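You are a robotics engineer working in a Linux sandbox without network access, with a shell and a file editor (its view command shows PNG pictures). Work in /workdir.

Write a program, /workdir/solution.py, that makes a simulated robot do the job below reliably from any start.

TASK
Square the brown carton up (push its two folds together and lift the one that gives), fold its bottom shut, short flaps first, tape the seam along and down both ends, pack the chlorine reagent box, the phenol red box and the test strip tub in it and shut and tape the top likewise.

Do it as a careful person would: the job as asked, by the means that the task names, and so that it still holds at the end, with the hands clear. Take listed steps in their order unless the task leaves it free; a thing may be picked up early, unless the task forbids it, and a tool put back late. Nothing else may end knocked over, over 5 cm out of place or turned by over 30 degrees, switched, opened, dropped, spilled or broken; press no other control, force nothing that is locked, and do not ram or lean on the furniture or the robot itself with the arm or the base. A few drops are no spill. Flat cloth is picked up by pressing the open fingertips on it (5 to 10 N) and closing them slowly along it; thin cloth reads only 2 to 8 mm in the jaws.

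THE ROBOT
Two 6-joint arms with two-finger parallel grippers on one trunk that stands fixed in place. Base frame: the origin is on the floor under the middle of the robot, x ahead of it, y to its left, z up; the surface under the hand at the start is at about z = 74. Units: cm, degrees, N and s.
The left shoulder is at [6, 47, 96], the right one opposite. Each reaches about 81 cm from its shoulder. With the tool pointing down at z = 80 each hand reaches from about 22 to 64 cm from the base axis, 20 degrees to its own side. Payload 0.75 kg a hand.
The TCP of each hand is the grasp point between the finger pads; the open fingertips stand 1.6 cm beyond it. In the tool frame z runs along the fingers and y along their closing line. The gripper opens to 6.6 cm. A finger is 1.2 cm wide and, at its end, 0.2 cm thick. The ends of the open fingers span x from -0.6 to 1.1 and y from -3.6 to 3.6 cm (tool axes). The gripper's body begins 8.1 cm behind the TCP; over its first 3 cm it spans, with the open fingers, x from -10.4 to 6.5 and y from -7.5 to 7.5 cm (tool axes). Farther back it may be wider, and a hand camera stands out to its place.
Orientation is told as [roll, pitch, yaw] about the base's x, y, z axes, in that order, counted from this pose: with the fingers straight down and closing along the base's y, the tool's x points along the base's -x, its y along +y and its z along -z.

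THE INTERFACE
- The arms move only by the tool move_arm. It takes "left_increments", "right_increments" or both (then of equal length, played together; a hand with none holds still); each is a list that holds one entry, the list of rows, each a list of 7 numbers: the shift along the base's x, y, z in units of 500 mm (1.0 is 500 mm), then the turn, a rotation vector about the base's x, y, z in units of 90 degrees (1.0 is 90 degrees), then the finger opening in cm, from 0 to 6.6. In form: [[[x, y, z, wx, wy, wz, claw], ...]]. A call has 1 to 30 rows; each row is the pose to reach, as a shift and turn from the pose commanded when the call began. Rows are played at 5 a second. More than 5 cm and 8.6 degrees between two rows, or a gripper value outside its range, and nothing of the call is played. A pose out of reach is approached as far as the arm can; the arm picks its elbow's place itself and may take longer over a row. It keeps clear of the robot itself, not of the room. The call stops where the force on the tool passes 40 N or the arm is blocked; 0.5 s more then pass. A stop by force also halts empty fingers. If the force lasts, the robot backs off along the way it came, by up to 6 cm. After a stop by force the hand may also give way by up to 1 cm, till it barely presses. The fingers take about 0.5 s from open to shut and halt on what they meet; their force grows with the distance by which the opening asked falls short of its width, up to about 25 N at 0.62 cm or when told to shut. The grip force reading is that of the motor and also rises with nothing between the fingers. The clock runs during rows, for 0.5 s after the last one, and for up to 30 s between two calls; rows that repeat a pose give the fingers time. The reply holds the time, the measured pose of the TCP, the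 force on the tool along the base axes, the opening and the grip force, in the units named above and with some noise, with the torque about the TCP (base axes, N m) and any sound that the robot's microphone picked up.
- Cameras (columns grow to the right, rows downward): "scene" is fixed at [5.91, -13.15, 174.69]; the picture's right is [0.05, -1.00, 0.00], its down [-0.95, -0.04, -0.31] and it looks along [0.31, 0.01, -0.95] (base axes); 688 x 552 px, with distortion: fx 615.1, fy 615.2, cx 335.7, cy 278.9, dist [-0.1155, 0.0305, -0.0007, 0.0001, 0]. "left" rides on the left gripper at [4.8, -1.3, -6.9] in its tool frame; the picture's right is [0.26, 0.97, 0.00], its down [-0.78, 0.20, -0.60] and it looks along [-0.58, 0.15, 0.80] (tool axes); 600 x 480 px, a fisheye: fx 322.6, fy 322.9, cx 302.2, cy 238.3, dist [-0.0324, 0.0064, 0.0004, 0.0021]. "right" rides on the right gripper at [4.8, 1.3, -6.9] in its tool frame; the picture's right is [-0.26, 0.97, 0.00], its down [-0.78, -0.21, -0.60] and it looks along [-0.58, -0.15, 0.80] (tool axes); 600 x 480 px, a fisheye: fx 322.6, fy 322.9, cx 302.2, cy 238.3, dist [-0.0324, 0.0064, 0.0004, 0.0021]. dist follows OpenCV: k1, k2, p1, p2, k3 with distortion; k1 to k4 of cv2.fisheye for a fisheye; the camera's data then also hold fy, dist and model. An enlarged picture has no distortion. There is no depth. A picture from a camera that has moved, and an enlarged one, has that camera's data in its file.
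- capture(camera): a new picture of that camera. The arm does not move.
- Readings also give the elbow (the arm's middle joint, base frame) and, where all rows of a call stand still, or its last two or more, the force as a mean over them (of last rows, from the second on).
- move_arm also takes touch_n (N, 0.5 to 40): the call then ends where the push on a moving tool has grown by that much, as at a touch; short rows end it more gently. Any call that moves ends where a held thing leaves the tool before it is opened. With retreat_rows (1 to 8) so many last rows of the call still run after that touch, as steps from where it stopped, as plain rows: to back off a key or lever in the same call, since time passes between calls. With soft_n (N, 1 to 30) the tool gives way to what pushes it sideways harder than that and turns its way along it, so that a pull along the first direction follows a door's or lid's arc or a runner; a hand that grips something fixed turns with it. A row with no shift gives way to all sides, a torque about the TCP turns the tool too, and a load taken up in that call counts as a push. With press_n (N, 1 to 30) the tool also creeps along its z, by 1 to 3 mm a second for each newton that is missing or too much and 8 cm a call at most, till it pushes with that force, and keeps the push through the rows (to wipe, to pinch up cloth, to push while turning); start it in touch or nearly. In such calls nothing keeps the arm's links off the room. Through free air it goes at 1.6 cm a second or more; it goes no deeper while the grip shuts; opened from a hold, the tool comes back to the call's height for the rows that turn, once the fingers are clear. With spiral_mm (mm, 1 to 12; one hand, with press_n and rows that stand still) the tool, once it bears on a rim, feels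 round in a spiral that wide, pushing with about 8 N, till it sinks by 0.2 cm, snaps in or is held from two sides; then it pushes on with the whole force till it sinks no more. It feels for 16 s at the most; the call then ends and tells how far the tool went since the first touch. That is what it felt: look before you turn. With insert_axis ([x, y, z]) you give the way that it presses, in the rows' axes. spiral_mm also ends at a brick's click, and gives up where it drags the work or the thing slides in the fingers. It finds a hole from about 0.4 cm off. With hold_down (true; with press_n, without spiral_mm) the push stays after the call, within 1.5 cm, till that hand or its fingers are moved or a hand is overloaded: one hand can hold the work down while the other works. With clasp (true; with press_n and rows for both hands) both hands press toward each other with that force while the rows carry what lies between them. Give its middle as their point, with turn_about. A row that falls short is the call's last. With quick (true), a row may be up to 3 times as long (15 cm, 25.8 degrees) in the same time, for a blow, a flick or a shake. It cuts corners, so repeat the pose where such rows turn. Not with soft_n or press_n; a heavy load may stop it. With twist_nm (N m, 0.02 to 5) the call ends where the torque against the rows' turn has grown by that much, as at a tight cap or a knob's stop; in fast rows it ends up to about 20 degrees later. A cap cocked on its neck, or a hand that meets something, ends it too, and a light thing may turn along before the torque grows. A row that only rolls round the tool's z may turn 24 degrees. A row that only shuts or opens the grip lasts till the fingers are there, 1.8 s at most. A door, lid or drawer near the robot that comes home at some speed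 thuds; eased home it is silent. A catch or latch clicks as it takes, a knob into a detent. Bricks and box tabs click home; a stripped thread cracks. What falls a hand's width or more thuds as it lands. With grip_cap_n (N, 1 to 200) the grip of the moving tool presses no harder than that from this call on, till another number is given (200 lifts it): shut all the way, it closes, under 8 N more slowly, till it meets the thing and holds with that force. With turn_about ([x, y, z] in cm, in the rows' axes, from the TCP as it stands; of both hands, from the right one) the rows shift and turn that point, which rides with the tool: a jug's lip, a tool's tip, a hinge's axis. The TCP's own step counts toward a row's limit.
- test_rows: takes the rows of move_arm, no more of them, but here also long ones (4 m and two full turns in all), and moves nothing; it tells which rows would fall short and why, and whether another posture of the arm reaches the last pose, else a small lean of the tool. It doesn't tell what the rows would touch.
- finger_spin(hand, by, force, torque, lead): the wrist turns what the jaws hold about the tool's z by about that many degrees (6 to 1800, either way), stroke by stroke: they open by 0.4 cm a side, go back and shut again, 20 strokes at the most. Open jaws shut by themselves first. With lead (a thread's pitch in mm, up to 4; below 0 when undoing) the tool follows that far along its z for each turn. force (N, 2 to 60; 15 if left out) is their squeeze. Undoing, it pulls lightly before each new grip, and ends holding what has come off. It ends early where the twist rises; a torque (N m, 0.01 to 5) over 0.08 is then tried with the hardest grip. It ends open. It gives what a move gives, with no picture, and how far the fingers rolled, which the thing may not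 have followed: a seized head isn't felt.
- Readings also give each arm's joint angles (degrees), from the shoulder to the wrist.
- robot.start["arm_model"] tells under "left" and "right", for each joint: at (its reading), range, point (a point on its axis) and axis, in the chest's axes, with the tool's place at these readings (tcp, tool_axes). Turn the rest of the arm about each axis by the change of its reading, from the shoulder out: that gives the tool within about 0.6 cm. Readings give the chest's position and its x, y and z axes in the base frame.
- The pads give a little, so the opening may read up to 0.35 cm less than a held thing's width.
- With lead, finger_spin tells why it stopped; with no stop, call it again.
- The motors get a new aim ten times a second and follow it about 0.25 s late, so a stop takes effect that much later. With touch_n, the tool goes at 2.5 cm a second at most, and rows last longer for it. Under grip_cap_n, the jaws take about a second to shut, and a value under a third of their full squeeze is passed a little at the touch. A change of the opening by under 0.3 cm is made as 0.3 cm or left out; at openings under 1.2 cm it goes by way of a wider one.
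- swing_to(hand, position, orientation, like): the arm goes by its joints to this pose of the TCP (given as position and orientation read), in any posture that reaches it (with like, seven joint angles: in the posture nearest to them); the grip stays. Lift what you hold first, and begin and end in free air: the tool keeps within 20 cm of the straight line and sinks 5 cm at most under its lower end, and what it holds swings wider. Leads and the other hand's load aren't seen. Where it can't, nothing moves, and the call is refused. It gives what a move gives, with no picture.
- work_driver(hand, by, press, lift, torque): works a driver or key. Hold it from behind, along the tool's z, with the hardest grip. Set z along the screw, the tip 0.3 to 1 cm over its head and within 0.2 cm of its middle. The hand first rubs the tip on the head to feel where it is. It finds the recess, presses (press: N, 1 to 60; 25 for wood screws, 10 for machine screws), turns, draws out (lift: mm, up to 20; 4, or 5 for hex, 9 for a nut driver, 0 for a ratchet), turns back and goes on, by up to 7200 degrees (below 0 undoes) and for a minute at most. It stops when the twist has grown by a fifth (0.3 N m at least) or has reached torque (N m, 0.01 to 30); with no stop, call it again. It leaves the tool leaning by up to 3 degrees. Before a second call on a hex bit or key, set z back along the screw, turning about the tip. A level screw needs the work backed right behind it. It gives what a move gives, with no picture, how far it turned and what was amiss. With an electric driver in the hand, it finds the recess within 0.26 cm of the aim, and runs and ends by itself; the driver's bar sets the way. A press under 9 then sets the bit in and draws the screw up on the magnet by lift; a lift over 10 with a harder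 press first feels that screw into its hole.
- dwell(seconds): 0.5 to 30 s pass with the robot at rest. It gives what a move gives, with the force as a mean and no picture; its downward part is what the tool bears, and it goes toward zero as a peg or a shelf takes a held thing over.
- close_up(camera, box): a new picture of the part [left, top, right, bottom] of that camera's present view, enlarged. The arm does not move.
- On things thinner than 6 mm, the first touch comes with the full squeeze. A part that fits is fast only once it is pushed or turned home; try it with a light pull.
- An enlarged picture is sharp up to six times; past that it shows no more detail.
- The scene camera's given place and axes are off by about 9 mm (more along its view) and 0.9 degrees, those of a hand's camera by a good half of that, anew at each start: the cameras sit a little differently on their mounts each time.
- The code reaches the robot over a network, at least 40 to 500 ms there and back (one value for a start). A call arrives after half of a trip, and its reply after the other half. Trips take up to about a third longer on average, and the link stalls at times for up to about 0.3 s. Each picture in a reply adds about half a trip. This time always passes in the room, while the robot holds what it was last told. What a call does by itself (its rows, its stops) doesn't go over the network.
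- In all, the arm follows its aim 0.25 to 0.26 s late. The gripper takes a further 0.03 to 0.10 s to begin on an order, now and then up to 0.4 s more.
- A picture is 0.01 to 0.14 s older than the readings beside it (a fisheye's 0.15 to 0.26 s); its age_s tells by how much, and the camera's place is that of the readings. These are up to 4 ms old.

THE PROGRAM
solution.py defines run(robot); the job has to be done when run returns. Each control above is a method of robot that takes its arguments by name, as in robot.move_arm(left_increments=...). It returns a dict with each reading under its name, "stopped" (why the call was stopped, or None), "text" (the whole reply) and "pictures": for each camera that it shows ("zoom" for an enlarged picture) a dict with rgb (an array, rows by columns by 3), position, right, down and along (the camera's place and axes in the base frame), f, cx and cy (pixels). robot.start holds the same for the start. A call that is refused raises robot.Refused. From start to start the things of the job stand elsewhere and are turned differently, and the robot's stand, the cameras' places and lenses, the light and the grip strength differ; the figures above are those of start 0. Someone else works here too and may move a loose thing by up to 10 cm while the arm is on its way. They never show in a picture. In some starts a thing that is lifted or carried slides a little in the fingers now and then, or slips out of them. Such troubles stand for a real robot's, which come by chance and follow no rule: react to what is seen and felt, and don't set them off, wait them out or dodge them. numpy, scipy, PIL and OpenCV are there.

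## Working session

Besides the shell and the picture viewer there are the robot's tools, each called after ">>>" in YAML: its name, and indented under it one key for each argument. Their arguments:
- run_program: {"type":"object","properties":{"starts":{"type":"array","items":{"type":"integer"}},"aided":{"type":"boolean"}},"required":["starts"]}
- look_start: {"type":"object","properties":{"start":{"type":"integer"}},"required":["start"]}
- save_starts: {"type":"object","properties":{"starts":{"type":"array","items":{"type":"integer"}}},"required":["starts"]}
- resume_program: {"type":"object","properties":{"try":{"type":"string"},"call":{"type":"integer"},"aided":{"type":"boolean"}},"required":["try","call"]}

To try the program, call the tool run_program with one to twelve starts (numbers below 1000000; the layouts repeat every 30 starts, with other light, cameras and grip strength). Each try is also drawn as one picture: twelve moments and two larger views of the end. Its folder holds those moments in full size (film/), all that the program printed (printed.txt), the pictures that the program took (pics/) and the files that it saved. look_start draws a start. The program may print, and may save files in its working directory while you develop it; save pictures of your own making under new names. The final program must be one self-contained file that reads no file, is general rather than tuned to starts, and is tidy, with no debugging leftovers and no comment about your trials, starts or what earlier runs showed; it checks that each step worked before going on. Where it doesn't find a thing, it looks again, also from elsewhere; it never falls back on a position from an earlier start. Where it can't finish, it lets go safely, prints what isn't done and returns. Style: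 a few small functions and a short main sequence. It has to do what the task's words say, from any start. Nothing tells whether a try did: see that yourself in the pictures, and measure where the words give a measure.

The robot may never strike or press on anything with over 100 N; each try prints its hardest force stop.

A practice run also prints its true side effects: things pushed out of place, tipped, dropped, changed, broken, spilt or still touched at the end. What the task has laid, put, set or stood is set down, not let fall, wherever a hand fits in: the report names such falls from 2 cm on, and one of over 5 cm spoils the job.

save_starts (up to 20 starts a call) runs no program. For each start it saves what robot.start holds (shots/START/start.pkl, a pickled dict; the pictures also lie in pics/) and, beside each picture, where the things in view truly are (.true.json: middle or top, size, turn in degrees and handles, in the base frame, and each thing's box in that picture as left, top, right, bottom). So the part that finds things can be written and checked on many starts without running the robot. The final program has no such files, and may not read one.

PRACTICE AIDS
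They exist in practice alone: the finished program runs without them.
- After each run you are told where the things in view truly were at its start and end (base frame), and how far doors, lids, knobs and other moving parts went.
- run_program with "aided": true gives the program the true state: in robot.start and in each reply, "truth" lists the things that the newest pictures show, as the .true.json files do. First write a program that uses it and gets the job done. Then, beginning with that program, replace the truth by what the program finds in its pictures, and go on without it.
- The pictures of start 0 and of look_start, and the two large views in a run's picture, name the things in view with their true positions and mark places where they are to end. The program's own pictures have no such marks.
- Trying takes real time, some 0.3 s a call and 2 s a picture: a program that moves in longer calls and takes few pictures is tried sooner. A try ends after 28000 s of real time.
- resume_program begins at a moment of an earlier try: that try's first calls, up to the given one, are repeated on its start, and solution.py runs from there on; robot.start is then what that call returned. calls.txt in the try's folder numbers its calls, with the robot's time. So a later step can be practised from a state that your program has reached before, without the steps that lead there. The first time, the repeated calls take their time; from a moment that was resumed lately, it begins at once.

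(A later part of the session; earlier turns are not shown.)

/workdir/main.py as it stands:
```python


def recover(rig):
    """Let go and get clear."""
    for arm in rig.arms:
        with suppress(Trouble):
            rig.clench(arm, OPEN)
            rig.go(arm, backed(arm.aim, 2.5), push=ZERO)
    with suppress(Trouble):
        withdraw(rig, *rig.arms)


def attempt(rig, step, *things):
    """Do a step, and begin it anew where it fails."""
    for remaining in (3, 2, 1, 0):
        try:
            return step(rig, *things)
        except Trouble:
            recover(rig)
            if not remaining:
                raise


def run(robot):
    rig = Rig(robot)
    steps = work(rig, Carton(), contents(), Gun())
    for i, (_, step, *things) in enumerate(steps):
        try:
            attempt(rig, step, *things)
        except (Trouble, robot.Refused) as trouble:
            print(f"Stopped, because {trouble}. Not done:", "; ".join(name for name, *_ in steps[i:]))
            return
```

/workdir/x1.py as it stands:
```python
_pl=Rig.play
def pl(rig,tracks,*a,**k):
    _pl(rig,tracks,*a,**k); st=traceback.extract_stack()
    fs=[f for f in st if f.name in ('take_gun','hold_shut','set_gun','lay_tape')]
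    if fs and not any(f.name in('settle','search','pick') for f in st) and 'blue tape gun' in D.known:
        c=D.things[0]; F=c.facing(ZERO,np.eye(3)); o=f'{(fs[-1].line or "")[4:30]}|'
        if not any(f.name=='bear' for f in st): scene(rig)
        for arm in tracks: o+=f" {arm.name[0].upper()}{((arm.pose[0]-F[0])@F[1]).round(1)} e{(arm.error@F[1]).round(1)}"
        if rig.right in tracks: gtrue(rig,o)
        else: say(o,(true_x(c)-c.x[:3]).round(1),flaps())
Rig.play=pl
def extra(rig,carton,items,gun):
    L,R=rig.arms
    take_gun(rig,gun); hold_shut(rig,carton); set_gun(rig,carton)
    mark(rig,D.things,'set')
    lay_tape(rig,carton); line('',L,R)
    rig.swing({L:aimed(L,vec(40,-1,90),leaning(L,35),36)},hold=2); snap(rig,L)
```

```bash
cd /workdir && ./tr_ 078 140 600 200
```

```text
[293] == end t=577
[295] find tape g r [38.9 -50.8 3.6] err [-0.8 -0.1 1.6] s0.74 moved 64.0
[303] find tape g rrrr [38.8 -50.7 1.1] err [-0.9 0 -0.9] s0.66 moved 0.2
[305] find tape g r [38.9 -50.6 4.8] err [-0.8 0.1 2.8] s0.61 moved 0.2
[312] shift(arm, Z * 4, vec(min(| R[-4.2 -52.5 2.5] e[0.1 0 0] p36 k0 [-0.4 -0.1 -0.8] ro [14.9 -52.8 0.6] w2.17
[314] r(rig, carton, {arm: finge| L[-8.1 -0.1 8] e[-0.1 -0.1 -0] [0.9 -0.4 -0.6] W=88 bb=44 bt=2 fb=43 lb=88 rb=88
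[317] r(rig, carton, {arm: finge| L[-8.1 -0.1 6.3] e[-0.1 -0.1 -0.2] [0.9 -0.4 -0.6] W=88 bb=44 bt=2 fb=43 lb=88 rb=88
[322] go(arm, fingers(height), s| L[-8 -0.1 4.4] e[0 -0.1 0.4] [0.8 -0.3 -0.6] W=88 bb=49 bt=2 fb=45 lb=88 rb=88
[324] go(arm, fingers(height), s| L[-7.9 -0.1 3.5] e[0.1 -0.1 0.5] [0.8 -0.3 -0.6] W=88 bb=57 bt=1 fb=54 lb=88 rb=88
[326] go(arm, fingers(height), s| L[-8 -0.2 2.8] e[0 -0.2 1] [0.8 -0.4 -0.6] W=88 bb=64 bt=2 fb=62 lb=89 rb=89
[328] go(arm, fingers(height), s| L[-7.9 -0.2 2.1] e[0.1 -0.2 1.3] [0.8 -0.4 -0.6] W=88 bb=71 bt=2 fb=70 lb=89 rb=89
[329] bear(arm, -Z * 14, 3)| L[-8 0.2 0.1] e[0 0.2 -0.3] [0.8 -0 -0.3] W=88 bb=90 fb=90 lb=90 rb=90
[330] bear(arm, -Z * 14, 3)| L[-8 0 0.1] e[0 0 0.3] [0.8 -0.2 -0.3] W=88 bb=90 bt=1 fb=90 lb=90 rb=90
[331] bear(arm, -Z * 14, 3)| L[-8.1 0.2 0.3] e[-0.1 0.2 0.2] [0.8 -0.1 -0.4] W=88 bb=89 fb=88 lb=90 rb=90
[333] swing({arm: gun_hand(carto| R[2.9 -35.8 7] e[0 -0.1 0.2] p36 k1 [-0.4 -0.3 -0.7] ro [3.9 -22.6 -0.3] w2.17
[335] go(arm, gun_hand(carton, (| R[2.9 -25.8 4.9] e[-0.1 -0.1 0.1] p36 k1 [-0.5 -0.2 -0.7] ro [4 -12.4 -2.4] w2.17
[338] go(arm, *[gun_hand(carton,| R[4.4 -11.4 -2.1] e[0.4 -0.6 -0.1] p-10 k0 [0 -0.2 -0.9] ro [4.5 -10.8 -2.1] w2.17
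[340] go(arm, gun_hand(carton, (| R[15.1 -13.2 -3] e[0.1 -0.2 -0] p-9 k0 [0 -0.2 -0.9] ro [15.2 -12.5 -3] w2.17
[342] go(right, roller(15, -5.5,| R[15 0.1 -5.4] e[-0 0.1 0.1] p-10 k0 [-0.1 -0.1 -0.9] ro [15.1 0.7 -5.5] w2.17
[346] STOP stopped in row 2 (right hand): the force on the tool passed its limit at 40 N (the readings are from after the stop); the commande
[346] GAVE UP stopped in row 2 (right hand): the force on the tool passed its limit at 40 N (the readings are from after the stop); the commanded pose is now the measured one
```

```bash
cd /workdir && wc -l core.py see.py job.py main.py dbg.py x1.py && cat core.py
```

```text
  325 core.py
  327 see.py
  526 job.py
   32 main.py
  126 dbg.py
   17 x1.py
 1353 total
"""Square a carton up, shut and tape its bottom, pack three things, shut and tape its top.

Lengths are in cm, angles in degrees and forces in N. A pose is (position, axes) in the base frame.
"""
import re
from collections import namedtuple
from contextlib import suppress
from itertools import chain, islice, product

import cv2
import numpy as np
from scipy.spatial.transform import Rotation

X, Y, Z = np.eye(3)
ZERO = np.zeros(3)
DOWN = np.diag([-1.0, 1.0, -1.0])
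TABLE = 74.0
OPEN = 6.6


class Trouble(Exception):
    """A step did not work."""


# ---------------------------------------------------------------- geometry

def vec(*parts):
    return np.array(parts, float)


def norm(v):
    return np.linalg.norm(v, axis=-1)


def unit(v):
    return np.asarray(v, float) / norm(v)


def cos(angle):
    return np.cos(np.radians(angle))


def sin(angle):
    return np.sin(np.radians(angle))


def wrap(angle, period=360):
    return (angle + period / 2) % period - period / 2


def heading(v):
    return np.degrees(np.arctan2(v[1], v[0]))


def turn(vector):
    return cv2.Rodrigues(np.radians(vector))[0]


def rot(axis, angle):
    return turn(axis * angle)


def rotvec(R):
    return Rotation.from_matrix(R).as_rotvec(degrees=True)


def point(pose, local):
    return pose[0] + np.asarray(local) @ pose[1].T


def within(pose, local, axes):
    """A pose that is given in the frame of another, in the base frame."""
    return point(pose, local), pose[1] @ axes


def raised(pose, height):
    return pose[0] + Z * height, pose[1]


def backed(pose, distance):
    return point(pose, -Z * distance), pose[1]


def on_table(x, y, yaw):
    return vec(x, y, TABLE), rot(Z, yaw)


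def between(a, b, share):
    """The pose that lies this share of the way from a to b."""
    return a[0] + (b[0] - a[0]) * share, turn(rotvec(b[1] @ a[1].T) * share) @ a[1]


def gap(a, b):
    """The distance and the angle between two poses."""
    return norm(b[0] - a[0]), norm(rotvec(b[1] @ a[1].T))


# ---------------------------------------------------------------- arms

UPPER, FORE, HAND, CRANK = 30.58, 30.0, 19.97, 11.24
JOINT_RANGE = np.array([[-170, 170], [-100, 67], [26, 170], [-170, 170], [10, 122], [-170, 170]])
STIFFNESS = vec(90, 300, 235, 70, 180, 13)  # N m a radian
FLANGE = np.array([[0.0, 0, 1], [0, 1, 0], [-1, 0, 0]])


class Arm:
    """One arm: its kinematics, its readings and the lag of its soft joints. Its poses are those of its tip."""

    def __init__(self, name, reply):
        self.name = name
        self.side = 1 if name == "left" else -1
        self.shoulder = vec(6, 47 * self.side, 96)
        self.errors = np.zeros(15)  # the camera's place and axes, the joints' zeros, the shoulder's place
        self.whites = []  # the table's colour in its camera's pictures
        self.grip = OPEN
        self.tip, self.push = ZERO, ZERO  # the point of the tool that does the work, and the force it is to exert
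        self.load_at, self.load = ZERO, ZERO  # the same for a weight that is carried
        self.read(reply)
        self.rebase()

    def read(self, reply):
        R = Rotation.from_euler("xyz", reply[self.name + "_orientation"], degrees=True).as_matrix() @ DOWN
        self.q = self.inverse(vec(*reply[self.name + "_position"]), R)
        self.width = reply[self.name + "_grip_width"]

    def rebase(self):
        """Take the measured pose as the one wanted."""
        self.joints = self.turning_point = self.q
        self.lagging, self.trim, self.push = vec(0, -0.7, -0.1, 0, 0, 0), np.zeros(6), ZERO
        self.command = self.forward(self.q - self.lag(self.q))

    def forward(self, q):
        R = rot(Z, -self.side * q[0]) @ rot(Y, q[1])
        wrist = self.shoulder + R @ vec(sin(CRANK), 0, cos(CRANK)) * UPPER
        R = R @ rot(Y, q[2] - 90)
        wrist = wrist + R[:, 0] * FORE
        R = R @ rot(X, -self.side * q[3]) @ rot(Y, q[4]) @ rot(X, -self.side * q[5]) @ FLANGE
        return wrist + R[:, 2] * HAND, R

    def inverse(self, p, R):
        """The joints for a pose of the TCP, with the elbow up and the wrist bent forward."""
        d = p - R[:, 2] * HAND - self.shoulder
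        reach, span = norm(d[:2]), norm(d)
        bend = np.arccos(np.clip((UPPER ** 2 + span ** 2 - FORE ** 2) / (2 * UPPER * span), -1, 1))
        upper = heading((reach, d[2])) + np.degrees(bend)
        fore = heading((reach - UPPER * cos(upper), d[2] - UPPER * sin(upper)))
        wrist = (rot(Z, heading(d)) @ rot(Y, -fore)).T @ R @ FLANGE.T
        a, b, c = Rotation.from_matrix(wrist).as_euler("XYX", degrees=True)
        s = -self.side
        return vec(s * heading(d), 90 - CRANK - upper, CRANK + upper - fore, s * a, b, s * c)

    def pose_at(self, q, tip=ZERO):
        """Where this point of the tool truly is at these readings."""
        p, R = self.forward(q + self.errors[6:12])
        return p + self.errors[12:] + R @ tip, R

    def solve(self, pose):
        return self.inverse(point(pose, -self.tip) - self.errors[12:], pose[1]) - self.errors[6:12]

    def reaches(self, *poses):
        return all(((q > JOINT_RANGE[:, 0]) & (q < JOINT_RANGE[:, 1])).all() for q in map(self.solve, poses))

    @property
    def pose(self):
        return self.pose_at(self.q, self.tip)

    @property
    def aim(self):
        return self.pose_at(self.joints, self.tip)

    @property
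    def error(self):
        return self.pose[0] - self.aim[0]

    def lag(self, q):
        """How far the joints rest from their command, through gravity and friction."""
        elbow = cos(q[1] + q[2] - 90)
        shoulder = elbow + 1.58 * sin(q[1] + CRANK)
        sag = vec(0, 0.53 * shoulder, 0.38 * elbow, 0, 0, 0)
        friction = vec(0.12, 0.39 * shoulder + 0.09, 0.36 * elbow + 0.1, 0.14, 0.14, 0.14)
        return sag + friction * self.lagging

    def give(self, q, force, at):
        """How far the command must lead the joints for this point of the tool to exert a force."""
        if not force.any():
            return 0
        points = np.array([self.pose_at(q + step, at)[0] for step in np.eye(7, 6, -1) * 0.1])
        return np.degrees((points[1:] - points[0]) @ force / 100 / np.radians(0.1) / STIFFNESS)

    def lead(self, q):
        """Set the command that brings the joints to these readings, coming from the last ones."""
        moved = np.abs(q - self.turning_point) > 0.06
        self.lagging = np.where(moved, np.sign(self.turning_point - q), self.lagging)
        self.turning_point = np.where(moved, q, self.turning_point)
        self.trim = self.trim * np.exp(-np.abs(q - self.joints) / 15)
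        self.joints = q
        strain = self.give(q, self.push, self.tip) + self.give(q, self.load, self.load_at)
        self.command = self.forward(q - self.lag(q) + self.trim + strain)

    def correct(self):
        """Make the next command take up what the joints still lack."""
        lack = self.joints - self.q
        off = np.abs(lack) > 0.08
        same_way = np.sign(lack) == -self.lagging
        self.trim = np.clip(self.trim + np.where(off, np.where(same_way, lack, 0.4 * lack), 0), -2, 2)
        self.lagging = np.where(off, -np.sign(lack), self.lagging)

    def resync(self):
        """After a long move in free air, put what is amiss down to the reckoning of the command."""
        (p, R), (wanted, axes) = self.forward(self.q), self.forward(self.joints)
        self.command = self.command[0] + p - wanted, R @ axes.T @ self.command[1]


class Rig:
    """The robot: both arms and their cameras."""

    def __init__(self, robot):
        self.robot = robot
        self.left, self.right = self.arms = Arm("left", robot.start), Arm("right", robot.start)
        self.rips = 0  # how often tape was heard to come off the roll

    @property
    def free(self):
        return [arm for arm in self.arms if not arm.load.any()]

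    def take(self, reply):
        for arm in self.arms:
            arm.read(reply)
        self.rips += sum(line.count("rip") for line in reply["text"].splitlines() if line.startswith("heard"))
        if reply["stopped"] and "left the tool" not in reply["stopped"]:
            for arm in self.arms:
                arm.rebase()
            raise Trouble(reply["stopped"])

    def send(self, arms, commands, **options):
        """Go on from the first of these commands through the others. Something sliding off a finger is no hindrance."""
        steps = commands[:1]
        for command in commands[1:]:
            legs = list(zip(steps[-1], command))
            parts = int(np.max([gap(*leg) for leg in legs] / vec(4.7, 8.2))) + 1
            steps += [[between(*leg, (k + 1) / parts) for leg in legs] for k in range(parts)]
        while steps[1:]:
            call = {}
            for arm, ((p, R), *poses) in zip(arms, zip(*steps[:31])):
                rows = [[*(to - p) / 50, *rotvec(axes @ R.T) / 90, arm.grip] for to, axes in poses]
                call[arm.name + "_increments"] = [np.array(rows).tolist()]
            reply = self.robot.move_arm(**call, **options)
            self.take(reply)
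            if reply["stopped"]:
                row = re.search(r"row (\d+)", reply["stopped"])
                rest = steps[int(row[1]) if row else len(rows):]
                return self.send(arms, [[arm.forward(arm.q) for arm in arms], *rest], **options)
            steps = steps[30:]

    def play(self, tracks, hold=0, push=None, **options):
        """Play rows of joint readings for one or both arms, while their pushes change evenly."""
        n = max(len(rows) for rows in tracks.values())
        pushes = {arm: np.linspace(arm.push, (push or {}).get(arm, arm.push), n + 1)[1:] for arm in tracks}
        commands = [[arm.command for arm in tracks]]
        for i in range(n):
            for arm, rows in tracks.items():
                arm.push = pushes[arm][i]
                arm.lead(rows[i])
            commands.append([arm.command for arm in tracks])
        self.send(list(tracks), commands + commands[-1:] * hold, **options)

    def move(self, routes, speed=3.0, push=None, **options):
        """Lead the tips together, straight from pose to pose of their routes, by so many cm a row."""
        change = max([norm(force - arm.push) for arm, force in (push or {}).items()], default=0)
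        stations = list(zip(*([arm.aim, *route] for arm, route in routes.items())))
        tracks = {arm: [] for arm in routes}
        for starts, ends in zip(stations, stations[1:]):
            distance, angle = np.max([gap(a, b) for a, b in zip(starts, ends)], axis=0)
            n = int(np.ceil(max(0.5, distance / speed, angle / min(6, 4 * speed), change / 2.5 / len(stations[1:]))))
            for arm, a, b in zip(routes, starts, ends):
                tracks[arm] += [arm.solve(between(a, b, (i + 1) / n)) for i in range(n)]
        self.play(tracks, push=push, **options)

    def go(self, arm, *route, push=None, **options):
        self.move({arm: route or [arm.aim]}, push=None if push is None else {arm: push}, **options)

    def both(self, pose, stations, **options):
        """Move both arms through the poses that pose(arm, *station) gives."""
        self.move({arm: [pose(arm, *station) for station in stations] for arm in self.arms}, **options)

    def shift(self, arm, *steps, **options):
        self.go(arm, *[(arm.aim[0] + step, arm.aim[1]) for step in np.cumsum(steps, axis=0)], **options)

    def swing(self, goals, speed=4.0, hold=1):
        """Take the arms to these poses by turning their joints evenly."""
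        ways = {arm: np.linspace(arm.joints, arm.solve(goal), 11) for arm, goal in goals.items()}
        steps = [gap(arm.forward(a), arm.forward(b)) for arm, way in ways.items() for a, b in zip(way, way[1:])]
        n = int(np.ceil(10 * max(0.05, np.max(steps / vec(speed, 1.8 * speed)))))
        self.play({arm: np.linspace(way[0], way[-1], n + 1)[1:] for arm, way in ways.items()}, hold)

    def settle(self, *arms):
        """In free air, bring the measured poses to the wanted ones."""
        for _ in range(3):
            off = [arm for arm in arms if norm(arm.error) > 0.12]
            if not off:
                return
            for arm in off:
                arm.correct()
            self.move({arm: [arm.aim] for arm in off}, hold=1)

    def bear(self, arm, force, most):
        """Advance the tip along a force till it exerts it."""
        way, start = unit(force), arm.aim[0]
        while (arm.aim[0] - start) @ way < most:
            before = arm.pose[0]
            self.shift(arm, way * (max(arm.error @ way, 0) + 0.35), push=force, hold=2)
            lack = -arm.error @ way
            if lack > (0.25 if (arm.pose[0] - before) @ way < 0.1 else 0.7):
                return self.shift(arm, -way * lack)
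        raise Trouble(f"the {arm.name} hand met nothing")

    def clench(self, arm, opening, force=200):
        arm.grip = opening
        self.go(arm, hold=5, grip_cap_n=force)

    def wait(self, seconds):
        self.take(self.robot.dwell(seconds=seconds))

    def look(self, *arms):
        return [View(self.robot.capture(camera=arm.name)["pictures"][arm.name], arm) for arm in arms]
```

```bash
cd /workdir && cat job.py
```

```text
# ---------------------------------------------------------------- common moves

WORK = vec(40, -2, 84)
SHUT_TIP, LOWER_TIP = vec(0.2, 0, 1.6), vec(0.2, -3.4, 1.6)
BODY = box((-10.4, -7.5, -14), (6.5, 7.5, -8.1))  # of the gripper, in the tool's frame


def leaning(arm, angle):
    """The fingers down, closing along y and leaning towards the other arm."""
    return rot(X, -arm.side * angle) @ DOWN


def fits(arm, pose):
    """Whether the TCP can take this pose with the gripper clear of the table and of the robot's base."""
    x, _, z = point(pose, BODY).T
    return arm.reaches(pose) and z.min() > TABLE + 2 and ((x > 19.5) | (z > 84.2)).all()


def aimed(arm, target, axes, distance):
    """The pose from which a hand's camera sees a target clear of the fingers."""
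    sight = axes @ unit([-0.25, 0.08 * arm.side, 1])
    return target - sight * distance - axes @ vec(4.8, -1.3 * arm.side, -6.9), axes


def set_hand(arm, opening, tip=ZERO):
    arm.grip, arm.tip = opening, tip


def rise(rig, *arms, height=101):
    """Take the hands straight up, as far as they reach."""
    routes = {}
    for arm in arms:
        poses = [raised(arm.aim, lift) for lift in np.arange(0, height - arm.aim[0][2], 1)]
        routes[arm] = [arm.aim, *filter(arm.reaches, poses)][-1:]
    rig.move(routes, push=dict.fromkeys(arms, ZERO))


def withdraw(rig, *arms):
    """Take empty hands up and to the places from where they watch the work."""
    rise(rig, *arms)
    for arm in arms:
        set_hand(arm, OPEN)
    rig.swing({arm: aimed(arm, WORK, leaning(arm, 48), 46) for arm in arms}, hold=2)
    for arm in arms:
        arm.resync()


def watch(rig, thing):
    withdraw(rig, *rig.arms)
    thing.find(rig.look(*rig.arms))


def hover(rig, thing, goals, height):
    """Bring the tips over their goals, make sure that the thing is still there, and lower them nearly."""
    rig.swing({arm: raised(goal, height) for arm, goal in goals.items()}, hold=2)
    if not thing.stayed(rig.look(*rig.free)):
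        raise Trouble(f"the {thing.name} was moved")
    rig.move({arm: [raised(goal, 1.5)] for arm, goal in goals.items()}, hold=1)
    rig.settle(*goals)


def survey(rig, arm, place, leans, known=(), distance=38):
    """Pictures of a place on the table with the hand leaning forward and inward, the known things left out."""
    views = []
    for forward, inward in leans:
        pose = aimed(arm, vec(*place, TABLE), rot(Y, -forward) @ leaning(arm, inward), distance)
        if fits(arm, pose):
            rig.swing({arm: pose}, hold=2)
            views += rig.look(arm)
    for view, other in product(views, known):
        view.ignore(other)
    return views


def search(rig, arm, thing, places, known=()):
    """Look for a thing from one place after another, and then at it from all sides."""
    leans = [(0, 25), (0, 55), (35, 10), (0, -5)]
    for lean, place in product(leans, places):
        with suppress(Trouble):
            thing.find(survey(rig, arm, place, [lean], known))
            return thing.find(survey(rig, arm, thing.x[:2], leans, known))
    raise Trouble(f"the {thing.name} is nowhere to be seen")


# ---------------------------------------------------------------- getting ready

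ARM_ERRORS = vec(*[0.35] * 6, 0.6, 0.6, 0.6, 2, 2, 2, 0.5, 0.5, 0.5)
SIGHTS = [(0, 0, -110), (-20, 60, -110), (20, 60, -110), (35, 60, -110), (20, 30, -55), (-20, 60, -55),
          (0, 60, 55), (-20, 30, 55), (0, 0, 55), (-20, 60, 110), (20, 30, 110), (35, 30, 110)]
SLOTS = [vec(x, y) for y in (16, 26, 18, 24, 21) for x in (27, 54)]  # places that no work on the carton comes near
ITEM_AREA = [(42, 16), (34, 24), (50, 4), (50, 28), (34, 2)]


def park(rig, *arms):
    for arm in arms:
        set_hand(arm, OPEN)
    rig.swing({arm: (vec(30, 52 * arm.side, 104), leaning(arm, 20)) for arm in arms}, hold=2)


def calibrate(rig, carton):
    """Learn where the cameras and the joints' zeros truly are from pictures of the flat carton."""
    park(rig, *rig.arms)
    views = [view for y in (-30, -18, -6) for view in survey(rig, rig.right, (36, y), [(0, 25)], distance=46)]
    carton.x = carton.guesses(views)[0]
    park(rig, rig.right)
    middle, views = point(carton.pose, carton.middle), []
    for arm in rig.arms:
        for forward, inward, roll in SIGHTS:
            axes = rot(Y, -forward) @ leaning(arm, inward) @ rot(Z, roll * arm.side)
            poses = [aimed(arm, middle, axes, distance) for distance in (30, 38, 46, 56)]
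            for pose in [pose for pose in poses if pose[0][0] > 26 and pose[0][2] > 89 and fits(arm, pose)][:1]:
                rig.swing({arm: pose}, hold=2)
                views += rig.look(arm)
        park(rig, arm)

    def shape(x):
        rig.left.errors, rig.right.errors = np.split(x[3:], 2)
        return lying_shape([*x[:3], 2])

    _, guess = climb(views, carton.model, vec(*carton.x[:3], 2), vec(2, 2, 8, 0))
    x, support = fit(views, Model(shape, (CARD,), 0), np.r_[guess[:3], np.zeros(30)],
                     np.r_[5, 5, 8, ARM_ERRORS, ARM_ERRORS], (50, 40, 30, 30, 20, 20, 12, 12, 8, 5, 3, 3))
    shape(x if support > 0.7 else 0 * x)
    if support <= 0.7:
        raise Trouble("the pictures of the carton do not agree")
    carton.x = vec(*x[:3], 2)


def pick(rig, arm, item, hold):
    """Take an item in the hand; hold is the TCP's pose in the item's frame."""
    set_hand(arm, OPEN)
    rig.swing({arm: backed(item.at(*hold), 12)}, hold=2)
    if item.find(rig.look(arm)) > 2:
        raise Trouble(f"the {item.name} was moved")
    rig.go(arm, backed(item.at(*hold), 5), hold=1)
    rig.settle(arm)
    rig.go(arm, item.at(*hold), speed=1.5, hold=1)
    rig.clench(arm, 0, item.squeeze)
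    check_held(arm, item)


def check_held(arm, item):
    if abs(arm.width - item.width) > 0.8:
        raise Trouble(f"the {item.name} is not in the hand")


def put(rig, arm, item, hold, place):
    """Lower the item in the hand onto its place and let go."""
    pose = within(place, *hold)
    rig.go(arm, raised(pose, 2), hold=1)
    rig.settle(arm)
    check_held(arm, item)
    rig.go(arm, pose, speed=1, hold=1)
    rig.clench(arm, min(OPEN, item.width + 1.6))
    item.x = vec(*place[0][:2], heading(place[1][:, 0]))


def ways_to_move(arm, item, spots, things):
    """The grips, most upright first, that take an item to one of the free spots, and its pose there."""
    outward, room = unit((item.pose[0] - arm.shoulder) * (1, 1, 0)), vec(item.length / 2 + 1, 4.6)
    free = [spot for spot in spots if all(thing.clears(spot, room) for thing in things if thing is not item)]
    if item.round:
        item.x[2] = heading(outward)
    yaws = arm.side * vec(-30, -60, -90) if item.round else (0, 180)
    for tilt, flip, spot, yaw in product(range(0, 56, 5), (0, 180), free, yaws):
        lean = rot(np.cross(outward, Z) @ item.pose[1], tilt)
        hold, place = (Z * (item.height - 0.4), lean @ rot(Z, flip) @ DOWN), on_table(*spot, yaw)
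        ends = item.at(*hold), within(place, *hold)
        if abs(arm.solve(ends[1])[5]) < 120 and all(
                fits(arm, pose) and arm.reaches(raised(pose, 6), backed(pose, 12)) for pose in ends):
            yield arm, item, hold, place


def clear_table(rig, carton, items):
    """Set the items aside, each in a slot and lengthwise. What the left hand cannot reach, the right one passes."""
    for item in items:
        search(rig, rig.left, item, ITEM_AREA, [carton])
    for _ in range(7):
        loose, things = [item for item in items if not item.stowed()], [carton, *items]
        if not loose:
            return
        ways = chain(*[ways_to_move(rig.left, item, SLOTS, things) for item in loose],
                     *[ways_to_move(rig.right, item, item.x[:2] + vec((-8, 8), (-3, 9), (-11, 3)), things)
                       for item in loose])
        for arm, item, hold, place in islice(ways, 1):
            park(rig, rig.left if arm is rig.right else rig.right)
            pick(rig, arm, item, hold)
            rig.shift(arm, Z * 6)
            rig.swing({arm: raised(within(place, *hold), 6)}, speed=3)
            put(rig, arm, item, hold, place)
            set_hand(arm, OPEN)
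            rig.go(arm, backed(arm.aim, 12), hold=2)
            item.find(rig.look(arm))
    raise Trouble("the items cannot be set aside")


def drag(rig, carton):
    """Slide the flat carton to where both hands can work on it."""
    def finger(arm, pose, height=0.8):
        return within(pose, (0, 10 * arm.side - 4, height), leaning(arm, 15 + 15 * arm.side))

    goal = vec(44.2, -1, -2)
    for _ in range(6):
        watch(rig, carton)
        lack = goal - carton.x[:3]
        if (np.abs(lack) < (1.1, 2, 5)).all():
            return
        end = goal + np.clip(lack, (-0.3, -0.8, -4), (0.3, 0.8, 4))  # the fingers trail
        stations = on_table(end[0], min(carton.x[1], end[1]), end[2]), on_table(*end)
        arms = [arm for arm in rig.arms if arm.reaches(*[finger(arm, pose, 9) for pose in (carton.pose, *stations)])]
        for arm in arms:
            set_hand(arm, 0 if arm is rig.left else OPEN, SHUT_TIP)
        hover(rig, carton, {arm: finger(arm, carton.pose) for arm in arms}, 8)
        for arm in arms:
            rig.bear(arm, -Z * 6, 3)
        rig.move({arm: [finger(arm, pose, arm.aim[0][2] - TABLE) for pose in stations] for arm in arms},
                 speed=1.2, hold=2)
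    raise Trouble("the carton does not slide into place")


# ---------------------------------------------------------------- squaring up

def loosen(rig, carton):
    """Pin the lower layer and lift the right fold, so that the carton no longer lies dead flat."""
    left, right = rig.arms
    for arm in rig.arms:
        set_hand(arm, OPEN, LOWER_TIP)
    hover(rig, carton, {left: carton.at((-13.8, 4, 0), rot(Y, -35) @ rot(Z, -90) @ DOWN),
                        right: carton.at((-8.5, -28, 0), leaning(right, 42))}, 10)
    across, along, _ = carton.pose[1].T
    for arm in rig.arms:
        rig.bear(arm, -Z * 3, 3)
        rig.shift(arm, Z * (0.6 if arm is left else 0.2), push=ZERO, hold=1)
        rig.settle(arm)
    rig.shift(left, across * 2, speed=0.5, hold=1)
    rig.bear(left, -Z * 6, 2)
    rig.shift(right, along * 3.5, speed=0.7, hold=1)
    start, axes = right.aim
    arc = [(start + (along * (1 - cos(angle)) + Z * sin(angle)) * 15, axes) for angle in (0, 10, 20, 30)]
    rig.go(right, *arc, speed=1, hold=10)
    rig.go(right, *arc[::-1], (start - along * 4.5 + Z * 0.3, axes), speed=1.5)
    rig.shift(left, Z * 1.2 - across * 0.6, Z * 6 - across, push=ZERO)


def stop_left_fold(rig, carton, ready):
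    """Set the left fingers against the left fold, and bring the right ones to the pose that is given."""
    set_hand(rig.left, 0, SHUT_TIP)
    hover(rig, carton, {rig.left: carton.at((0, 11.9, 0), leaning(rig.left, 45)), rig.right: raised(ready, -1.5)}, 8)
    rig.bear(rig.left, -Z * 3, 3)


def clear_left_fold(rig, carton):
    rig.shift(rig.left, carton.pose[1] @ (0, 2, 3), carton.pose[1] @ (0, 12, 14), push=ZERO)


def push_folds(rig, carton):
    """Push the two folds together, and lift the right one as it gives."""
    def finger(angle, out=0):
        place = vec(0, -9.7 - out - 15.2 * cos(angle), max(0.9, 15.2 * sin(angle) - 1.2))
        return carton.at(place, DOWN)

    set_hand(rig.right, 0, SHUT_TIP)
    stop_left_fold(rig, carton, finger(carton.x[3], 3))
    rig.go(rig.right, *map(finger, np.linspace(carton.x[3], 80, 12)), speed=0.8, hold=1)
    rig.wait(4)
    rig.go(rig.right, *[finger(angle, out) for angle, out in ((70, 0.5), (55, 1.5), (45, 3), (45, 8))], speed=1.5)
    clear_left_fold(rig, carton)
    carton.x[3] = 45


def overbend(rig, carton, farthest):
    """Take the right fold between the fingers and lead it past square, for it springs back."""
    def corner(angle, radius):
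        place = vec(0, -10.5 - radius * cos(angle), 0.35 + radius * sin(angle))
        return carton.at(place, leaning(right, 90 - max(42, angle / 2 + 5)))

    right, first = rig.right, min(carton.x[3], 88)
    set_hand(right, 2.4)
    stop_left_fold(rig, carton, backed(corner(first, 15.6), 4))
    rig.go(right, *[corner(angle, 15.4) for angle in np.linspace(first, 88, 7)], corner(88, 15), speed=1)
    clear_left_fold(rig, carton)
    rig.go(right, *[corner(angle, 15.2) for angle in np.linspace(95, farthest, 6)], speed=1, hold=1)
    rig.wait(5)
    rig.go(right, *[corner(angle, 15.8) for angle in np.linspace(farthest, 85, 6)], speed=1.5)
    rig.go(right, backed(right.aim, 5))
    carton.x[3] = 88


def square(rig, carton):
    farthest = 128
    for _ in range(9):
        watch(rig, carton)
        if carton.x[3] > 86:
            return
        if carton.x[3] < 5.5:
            drag(rig, carton)
            loosen(rig, carton)
        elif carton.x[3] < 28:
            push_folds(rig, carton)
        else:
            overbend(rig, carton, farthest)
            farthest = min(farthest + 5, 135)
    raise Trouble("the carton does not stay square")


# ---------------------------------------------------------------- turning the carton

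ON_FLAPS, ON_BOTTOM = 17.7, 10.5  # the heights of the upper hinges
ACROSS, ALONG = vec(39, 0, 0), vec(39, -3, -90)  # where the carton is worked on, by the way its seam runs


def roll(rig, carton, half, start, end):
    """Clasp the carton between the fingertips of both hands, lift it, roll it about y and set it down.

    start and end hold the point between the hands, the yaw, the roll and the tilt of the fingers.
    The carton can pivot on the fingertips, so that point is one from which it hangs as it is to stand.
    """
    def hand(arm, x, y, z, yaw, angle, tilt, out=0):
        axes = rot(Y, angle) @ np.column_stack([-Z, X * arm.side, -Y * arm.side]) @ rot(Y, tilt)
        return within((vec(x, y, z), rot(Z, yaw)), Y * arm.side * (half + out), axes)

    def check_clasp():
        if (rig.right.error - rig.left.error)[1] > 1.4:
            raise Trouble("the carton is not between the hands")

    for arm in rig.arms:
        set_hand(arm, 0, SHUT_TIP)
    rig.swing({arm: raised(hand(arm, *start, 9), 10) for arm in rig.arms})
    hover(rig, carton, {arm: hand(arm, *start, 9) for arm in rig.arms}, 1.5)
    rig.both(hand, [(*start, 3), (*start, 0.8)], speed=1.5)
    rig.both(hand, [start], push={arm: -Y * arm.side * 4 for arm in rig.arms}, hold=2)
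    check_clasp()
    aloft = np.linspace(start, end, 13)
    aloft[:, 2] = TABLE + 19.5
    rig.both(hand, aloft, speed=1.5)
    check_clasp()
    rig.both(hand, [end], speed=0.8, hold=2)
    rig.both(hand, [(*end, 1)], push=dict.fromkeys(rig.arms, ZERO))
    rig.both(hand, [(*end, 5)], speed=1.5)


def stand(rig, carton):
    """Stand the lying carton on its top flaps."""
    watch(rig, carton)
    if not carton.hinge:
        middle = point(carton.pose, (-3.6, 0.1 - 7.85 * cos(carton.x[3]), 7.85))
        roll(rig, carton, 11.35, (*middle, carton.x[2], 0, 15), (*ACROSS[:2], TABLE + 16.1, 0, 90, 0))
        carton.stands(*ACROSS, ON_FLAPS)


def swivel(rig, carton, goal):
    """Take the carton by a long flap and bring it round to the goal."""
    arm, hold = rig.left, (vec(-WIDTH / 2, 0, carton.hinge + FLAP - 1.7), rot(Z, 90) @ DOWN)
    for _ in range(4):
        watch(rig, carton)
        if (np.abs(carton.x[:3] - goal) < (1.5, 2, 5)).all():
            return
        set_hand(arm, 5)
        hover(rig, carton, {arm: carton.at(*hold)}, 5.5)
        rig.go(arm, carton.at(*hold), speed=1.5)
        rig.clench(arm, 0, 15)
        way = [within(on_table(*x), *hold) for x in np.linspace(carton.x[:3], goal, 7)]
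        rig.go(arm, *[raised(pose, 0.6) for pose in way], way[-1], speed=1.5, hold=2)
        rig.clench(arm, 5)
        carton.x[:3] = goal
    raise Trouble("the carton does not turn into place")


# ---------------------------------------------------------------- folding

def fold_short_flaps(rig, carton):
    """Bend both short flaps far down into the carton and hold them there, so that they come to rest level."""
    def finger(arm, inward, height):
        axes = leaning(arm, 5) @ rot(Z, -45 * arm.side)
        return carton.facing((0, arm.side * (LENGTH / 2 - inward), height - 0.4), axes)

    for _ in range(3):
        swivel(rig, carton, ACROSS)
        if min(carton.x[3:5]) > 55:
            return
        for arm in rig.arms:
            set_hand(arm, 0, SHUT_TIP)
        hover(rig, carton, {arm: finger(arm, -2.5, 4) for arm in rig.arms}, 10)
        arc = [(4 * sin(angle), 4 * cos(angle)) for angle in range(-30, 121, 15)]
        rig.both(finger, [*arc, (2.5, -4), (1.8, -4.8)], speed=1, hold=1)
        rig.wait(25)
        rig.both(finger, [(3.5, -3), (3, 4), (0, 10)], speed=1.5)
        carton.x[3:5] = 88
    raise Trouble("the short flaps do not stay down")


def fold_long_flaps(rig, carton):
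    """Bend the long flaps down one after the other, each against the other hand, and hold them there."""
    def finger(arm, *places):
        inward, height = places[arm is rig.left]
        return carton.facing((0, arm.side * (7.85 - inward), 0.2 + height), leaning(arm, 45))

    arc = [(0.3, 4.6), (1.5, 4.5), (3, 4.3), (4.3, 3.8), (5, 2.8), (5, 1.5), (4.7, 0.2)]
    brace = [0.3, 1, 1.7, 2, 1.7, 1, 0.3]
    swivel(rig, carton, ALONG)
    for _ in range(3):
        if min(carton.x[5:]) > 30:
            return
        for arm in rig.arms:
            set_hand(arm, OPEN, vec(0.2, -3.3 * arm.side, 1.6))
        start = (-2.5, 4.6), (-2.5, 3)
        hover(rig, carton, {arm: finger(arm, *start) for arm in rig.arms}, 10)
        rig.both(finger, [start, *[(place, (more, 3)) for place, more in zip(arc, brace)],
                          *[((4.7 + more, 0.2), place) for place, more in zip(arc, brace)]], speed=0.7, hold=1)
        rig.wait(25)
        rig.both(finger, [(place, place) for place in ((3.5, 2), (2, 5), (-4, 9))], speed=1.5)
        carton.x[5:] = 48
        watch(rig, carton)
    raise Trouble("the long flaps do not stay down")


# ---------------------------------------------------------------- taping

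GUN_AREA = [(40, -52), (46, -62), (34, -42)]
HANDLE, ROLLER = vec(-4.9, -1.7, 2.9), vec(13.75, -4.65, 3)  # in the gun's frame
UPRIGHT = np.column_stack([-Z, X, -Y])  # the gun's axes at work
RESTING, WORKING = 36.5, -12  # the hand's pitch where the handle rests on its camera, and at work


def handle_hold(pitch):
    """The TCP's pose in the gun's frame. The gun can pivot between the pads."""
    return HANDLE - Z * 0.7, rot(Y, -pitch) @ DOWN


def gun_hand(carton, place, lean, pitch=WORKING):
    """The pose of the right hand's tip that puts the roller at this place of the carton."""
    hold, axes = handle_hold(pitch), rot(Y, -lean) @ UPRIGHT
    return within(carton.facing(place, axes), hold[0] - ROLLER + hold[1] @ hold_tip(), hold[1])


def hold_tip():
    place, axes = handle_hold(WORKING)
    return (ROLLER - place) @ axes


def take_gun(rig, gun):
    arm = rig.right
    search(rig, arm, gun, GUN_AREA)
    pick(rig, arm, gun, handle_hold(28))
    arm.load, arm.load_at = Z * 4.4, vec(-7, 2.5, 2)
    rig.shift(arm, Z * 4, vec(min(0, 33 - arm.aim[0][0]), 0, 14), speed=2)


def hold_shut(rig, carton):
    """Press the long flaps down at the near end, a finger of the left hand on each."""
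    def fingers(height):
        return carton.facing((-8, 0, height), rot(Y, -20) @ rot(Z, 180) @ DOWN)

    arm = rig.left
    set_hand(arm, OPEN, SHUT_TIP)
    hover(rig, carton, {arm: fingers(5)}, 3)
    for arm.grip, height in ((OPEN, 4), (5.6, 3), (4.8, 1.8), (4.8, 0.8)):
        rig.go(arm, fingers(height), speed=0.6)
    rig.bear(arm, -Z * 14, 3)
    carton.x[5:] = 90


def set_gun(rig, carton):
    """With the gun's plate against the carton's side, turn the hand to its working pitch."""
    arm = rig.right
    set_hand(arm, 0, hold_tip())
    rig.swing({arm: gun_hand(carton, (4, -22, 0), 9, RESTING)}, speed=2.5)
    rig.go(arm, gun_hand(carton, (4, -12, -2), 9, RESTING), speed=2, hold=1)
    rig.settle(arm)
    rig.go(arm, *[gun_hand(carton, (4, -10.85, -2), 9, pitch) for pitch in np.linspace(RESTING, WORKING, 7)],
           speed=1.5, hold=2)
    rig.go(arm, gun_hand(carton, (6, -13, -2), 9), gun_hand(carton, (15, -13, -3), 9), speed=1.5)


def lay_tape(rig, carton):
    """Lay one strip up the far end, along the seam and down the near end."""
    def roller(along, height, lean):
        return gun_hand(carton, (along, 0, height), lean)

    def where():
        middle, axes = carton.facing(ZERO, np.eye(3))
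        return (right.aim[0] - middle) @ axes

    left, right = rig.arms
    seam = carton.facing(ZERO, np.eye(3))[1][:, 0]
    rig.go(right, roller(15, -5.5, 9), speed=1.5, hold=1)
    rig.settle(right)
    rig.go(right, roller(13.8, -5.5, 9), speed=0.6)
    rig.go(left, push=-Z * 14 + seam * 3)
    rig.bear(right, -seam * 5, 6)
    far = where()[0]
    rig.go(right, roller(far, -0.5, 9), speed=0.4, hold=1)
    rig.move({right: [roller(13, -0.3, 9)], left: [left.aim]}, push={right: ZERO, left: -Z * 14}, speed=0.5)
    rig.go(right, roller(12.6, 1.4, 10), roller(10.8, 2.3, 12), speed=0.5)
    rig.bear(right, -Z * 8, 3)
    top = where()[2]
    rig.go(right, roller(1, top, 12), speed=0.4, hold=1)
    rig.shift(left, Z * 4, Y * 14 + Z * 3, push=ZERO)
    rig.go(right, roller(-10.6, top, 12), speed=0.4, hold=1)
    set_hand(left, 2, SHUT_TIP)
    press = carton.facing((2, 4.5, 0.5), leaning(left, 15))
    rig.swing({left: raised(press, 4)})
    rig.go(left, press, speed=1.5)
    rig.bear(left, -Z * 14, 3)
    rig.go(right, roller(-10.8, 2, 12), push=ZERO, speed=0.5)
    rig.go(right, roller(-11.5, 2.1, 55), speed=1.2)
    rig.go(right, roller(-13, 1.3, 55), roller(-13.3, -0.7, 55), speed=0.5)
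    rig.go(left, push=-Z * 14 - seam * 3)
    rig.bear(right, seam * 5, 6)
    near = where()[0]
    rig.go(right, roller(near, -5.5, 55), speed=0.4, hold=1)
    rig.move({right: [roller(-14, -5.5, 55)], left: [left.aim]}, push={right: ZERO, left: -Z * 14}, speed=0.6)
    rig.go(right, roller(-16, -3, 50), roller(-15, 5, 35), gun_hand(carton, (-4, -22, 5), 15), speed=2)
    rig.shift(left, Z * 4, Y * 10 + Z * 3, push=ZERO)


def work(rig, carton, items, gun):
    return [("find the carton", calibrate, carton),
            ("set the items aside", clear_table, carton, items),
            ("slide the carton into place", drag, carton),
            ("square the carton up", square, carton),
            ("stand the carton bottom up", stand, carton),
            ("fold the short bottom flaps", fold_short_flaps, carton),
            ("fold the long bottom flaps", fold_long_flaps, carton)]
```

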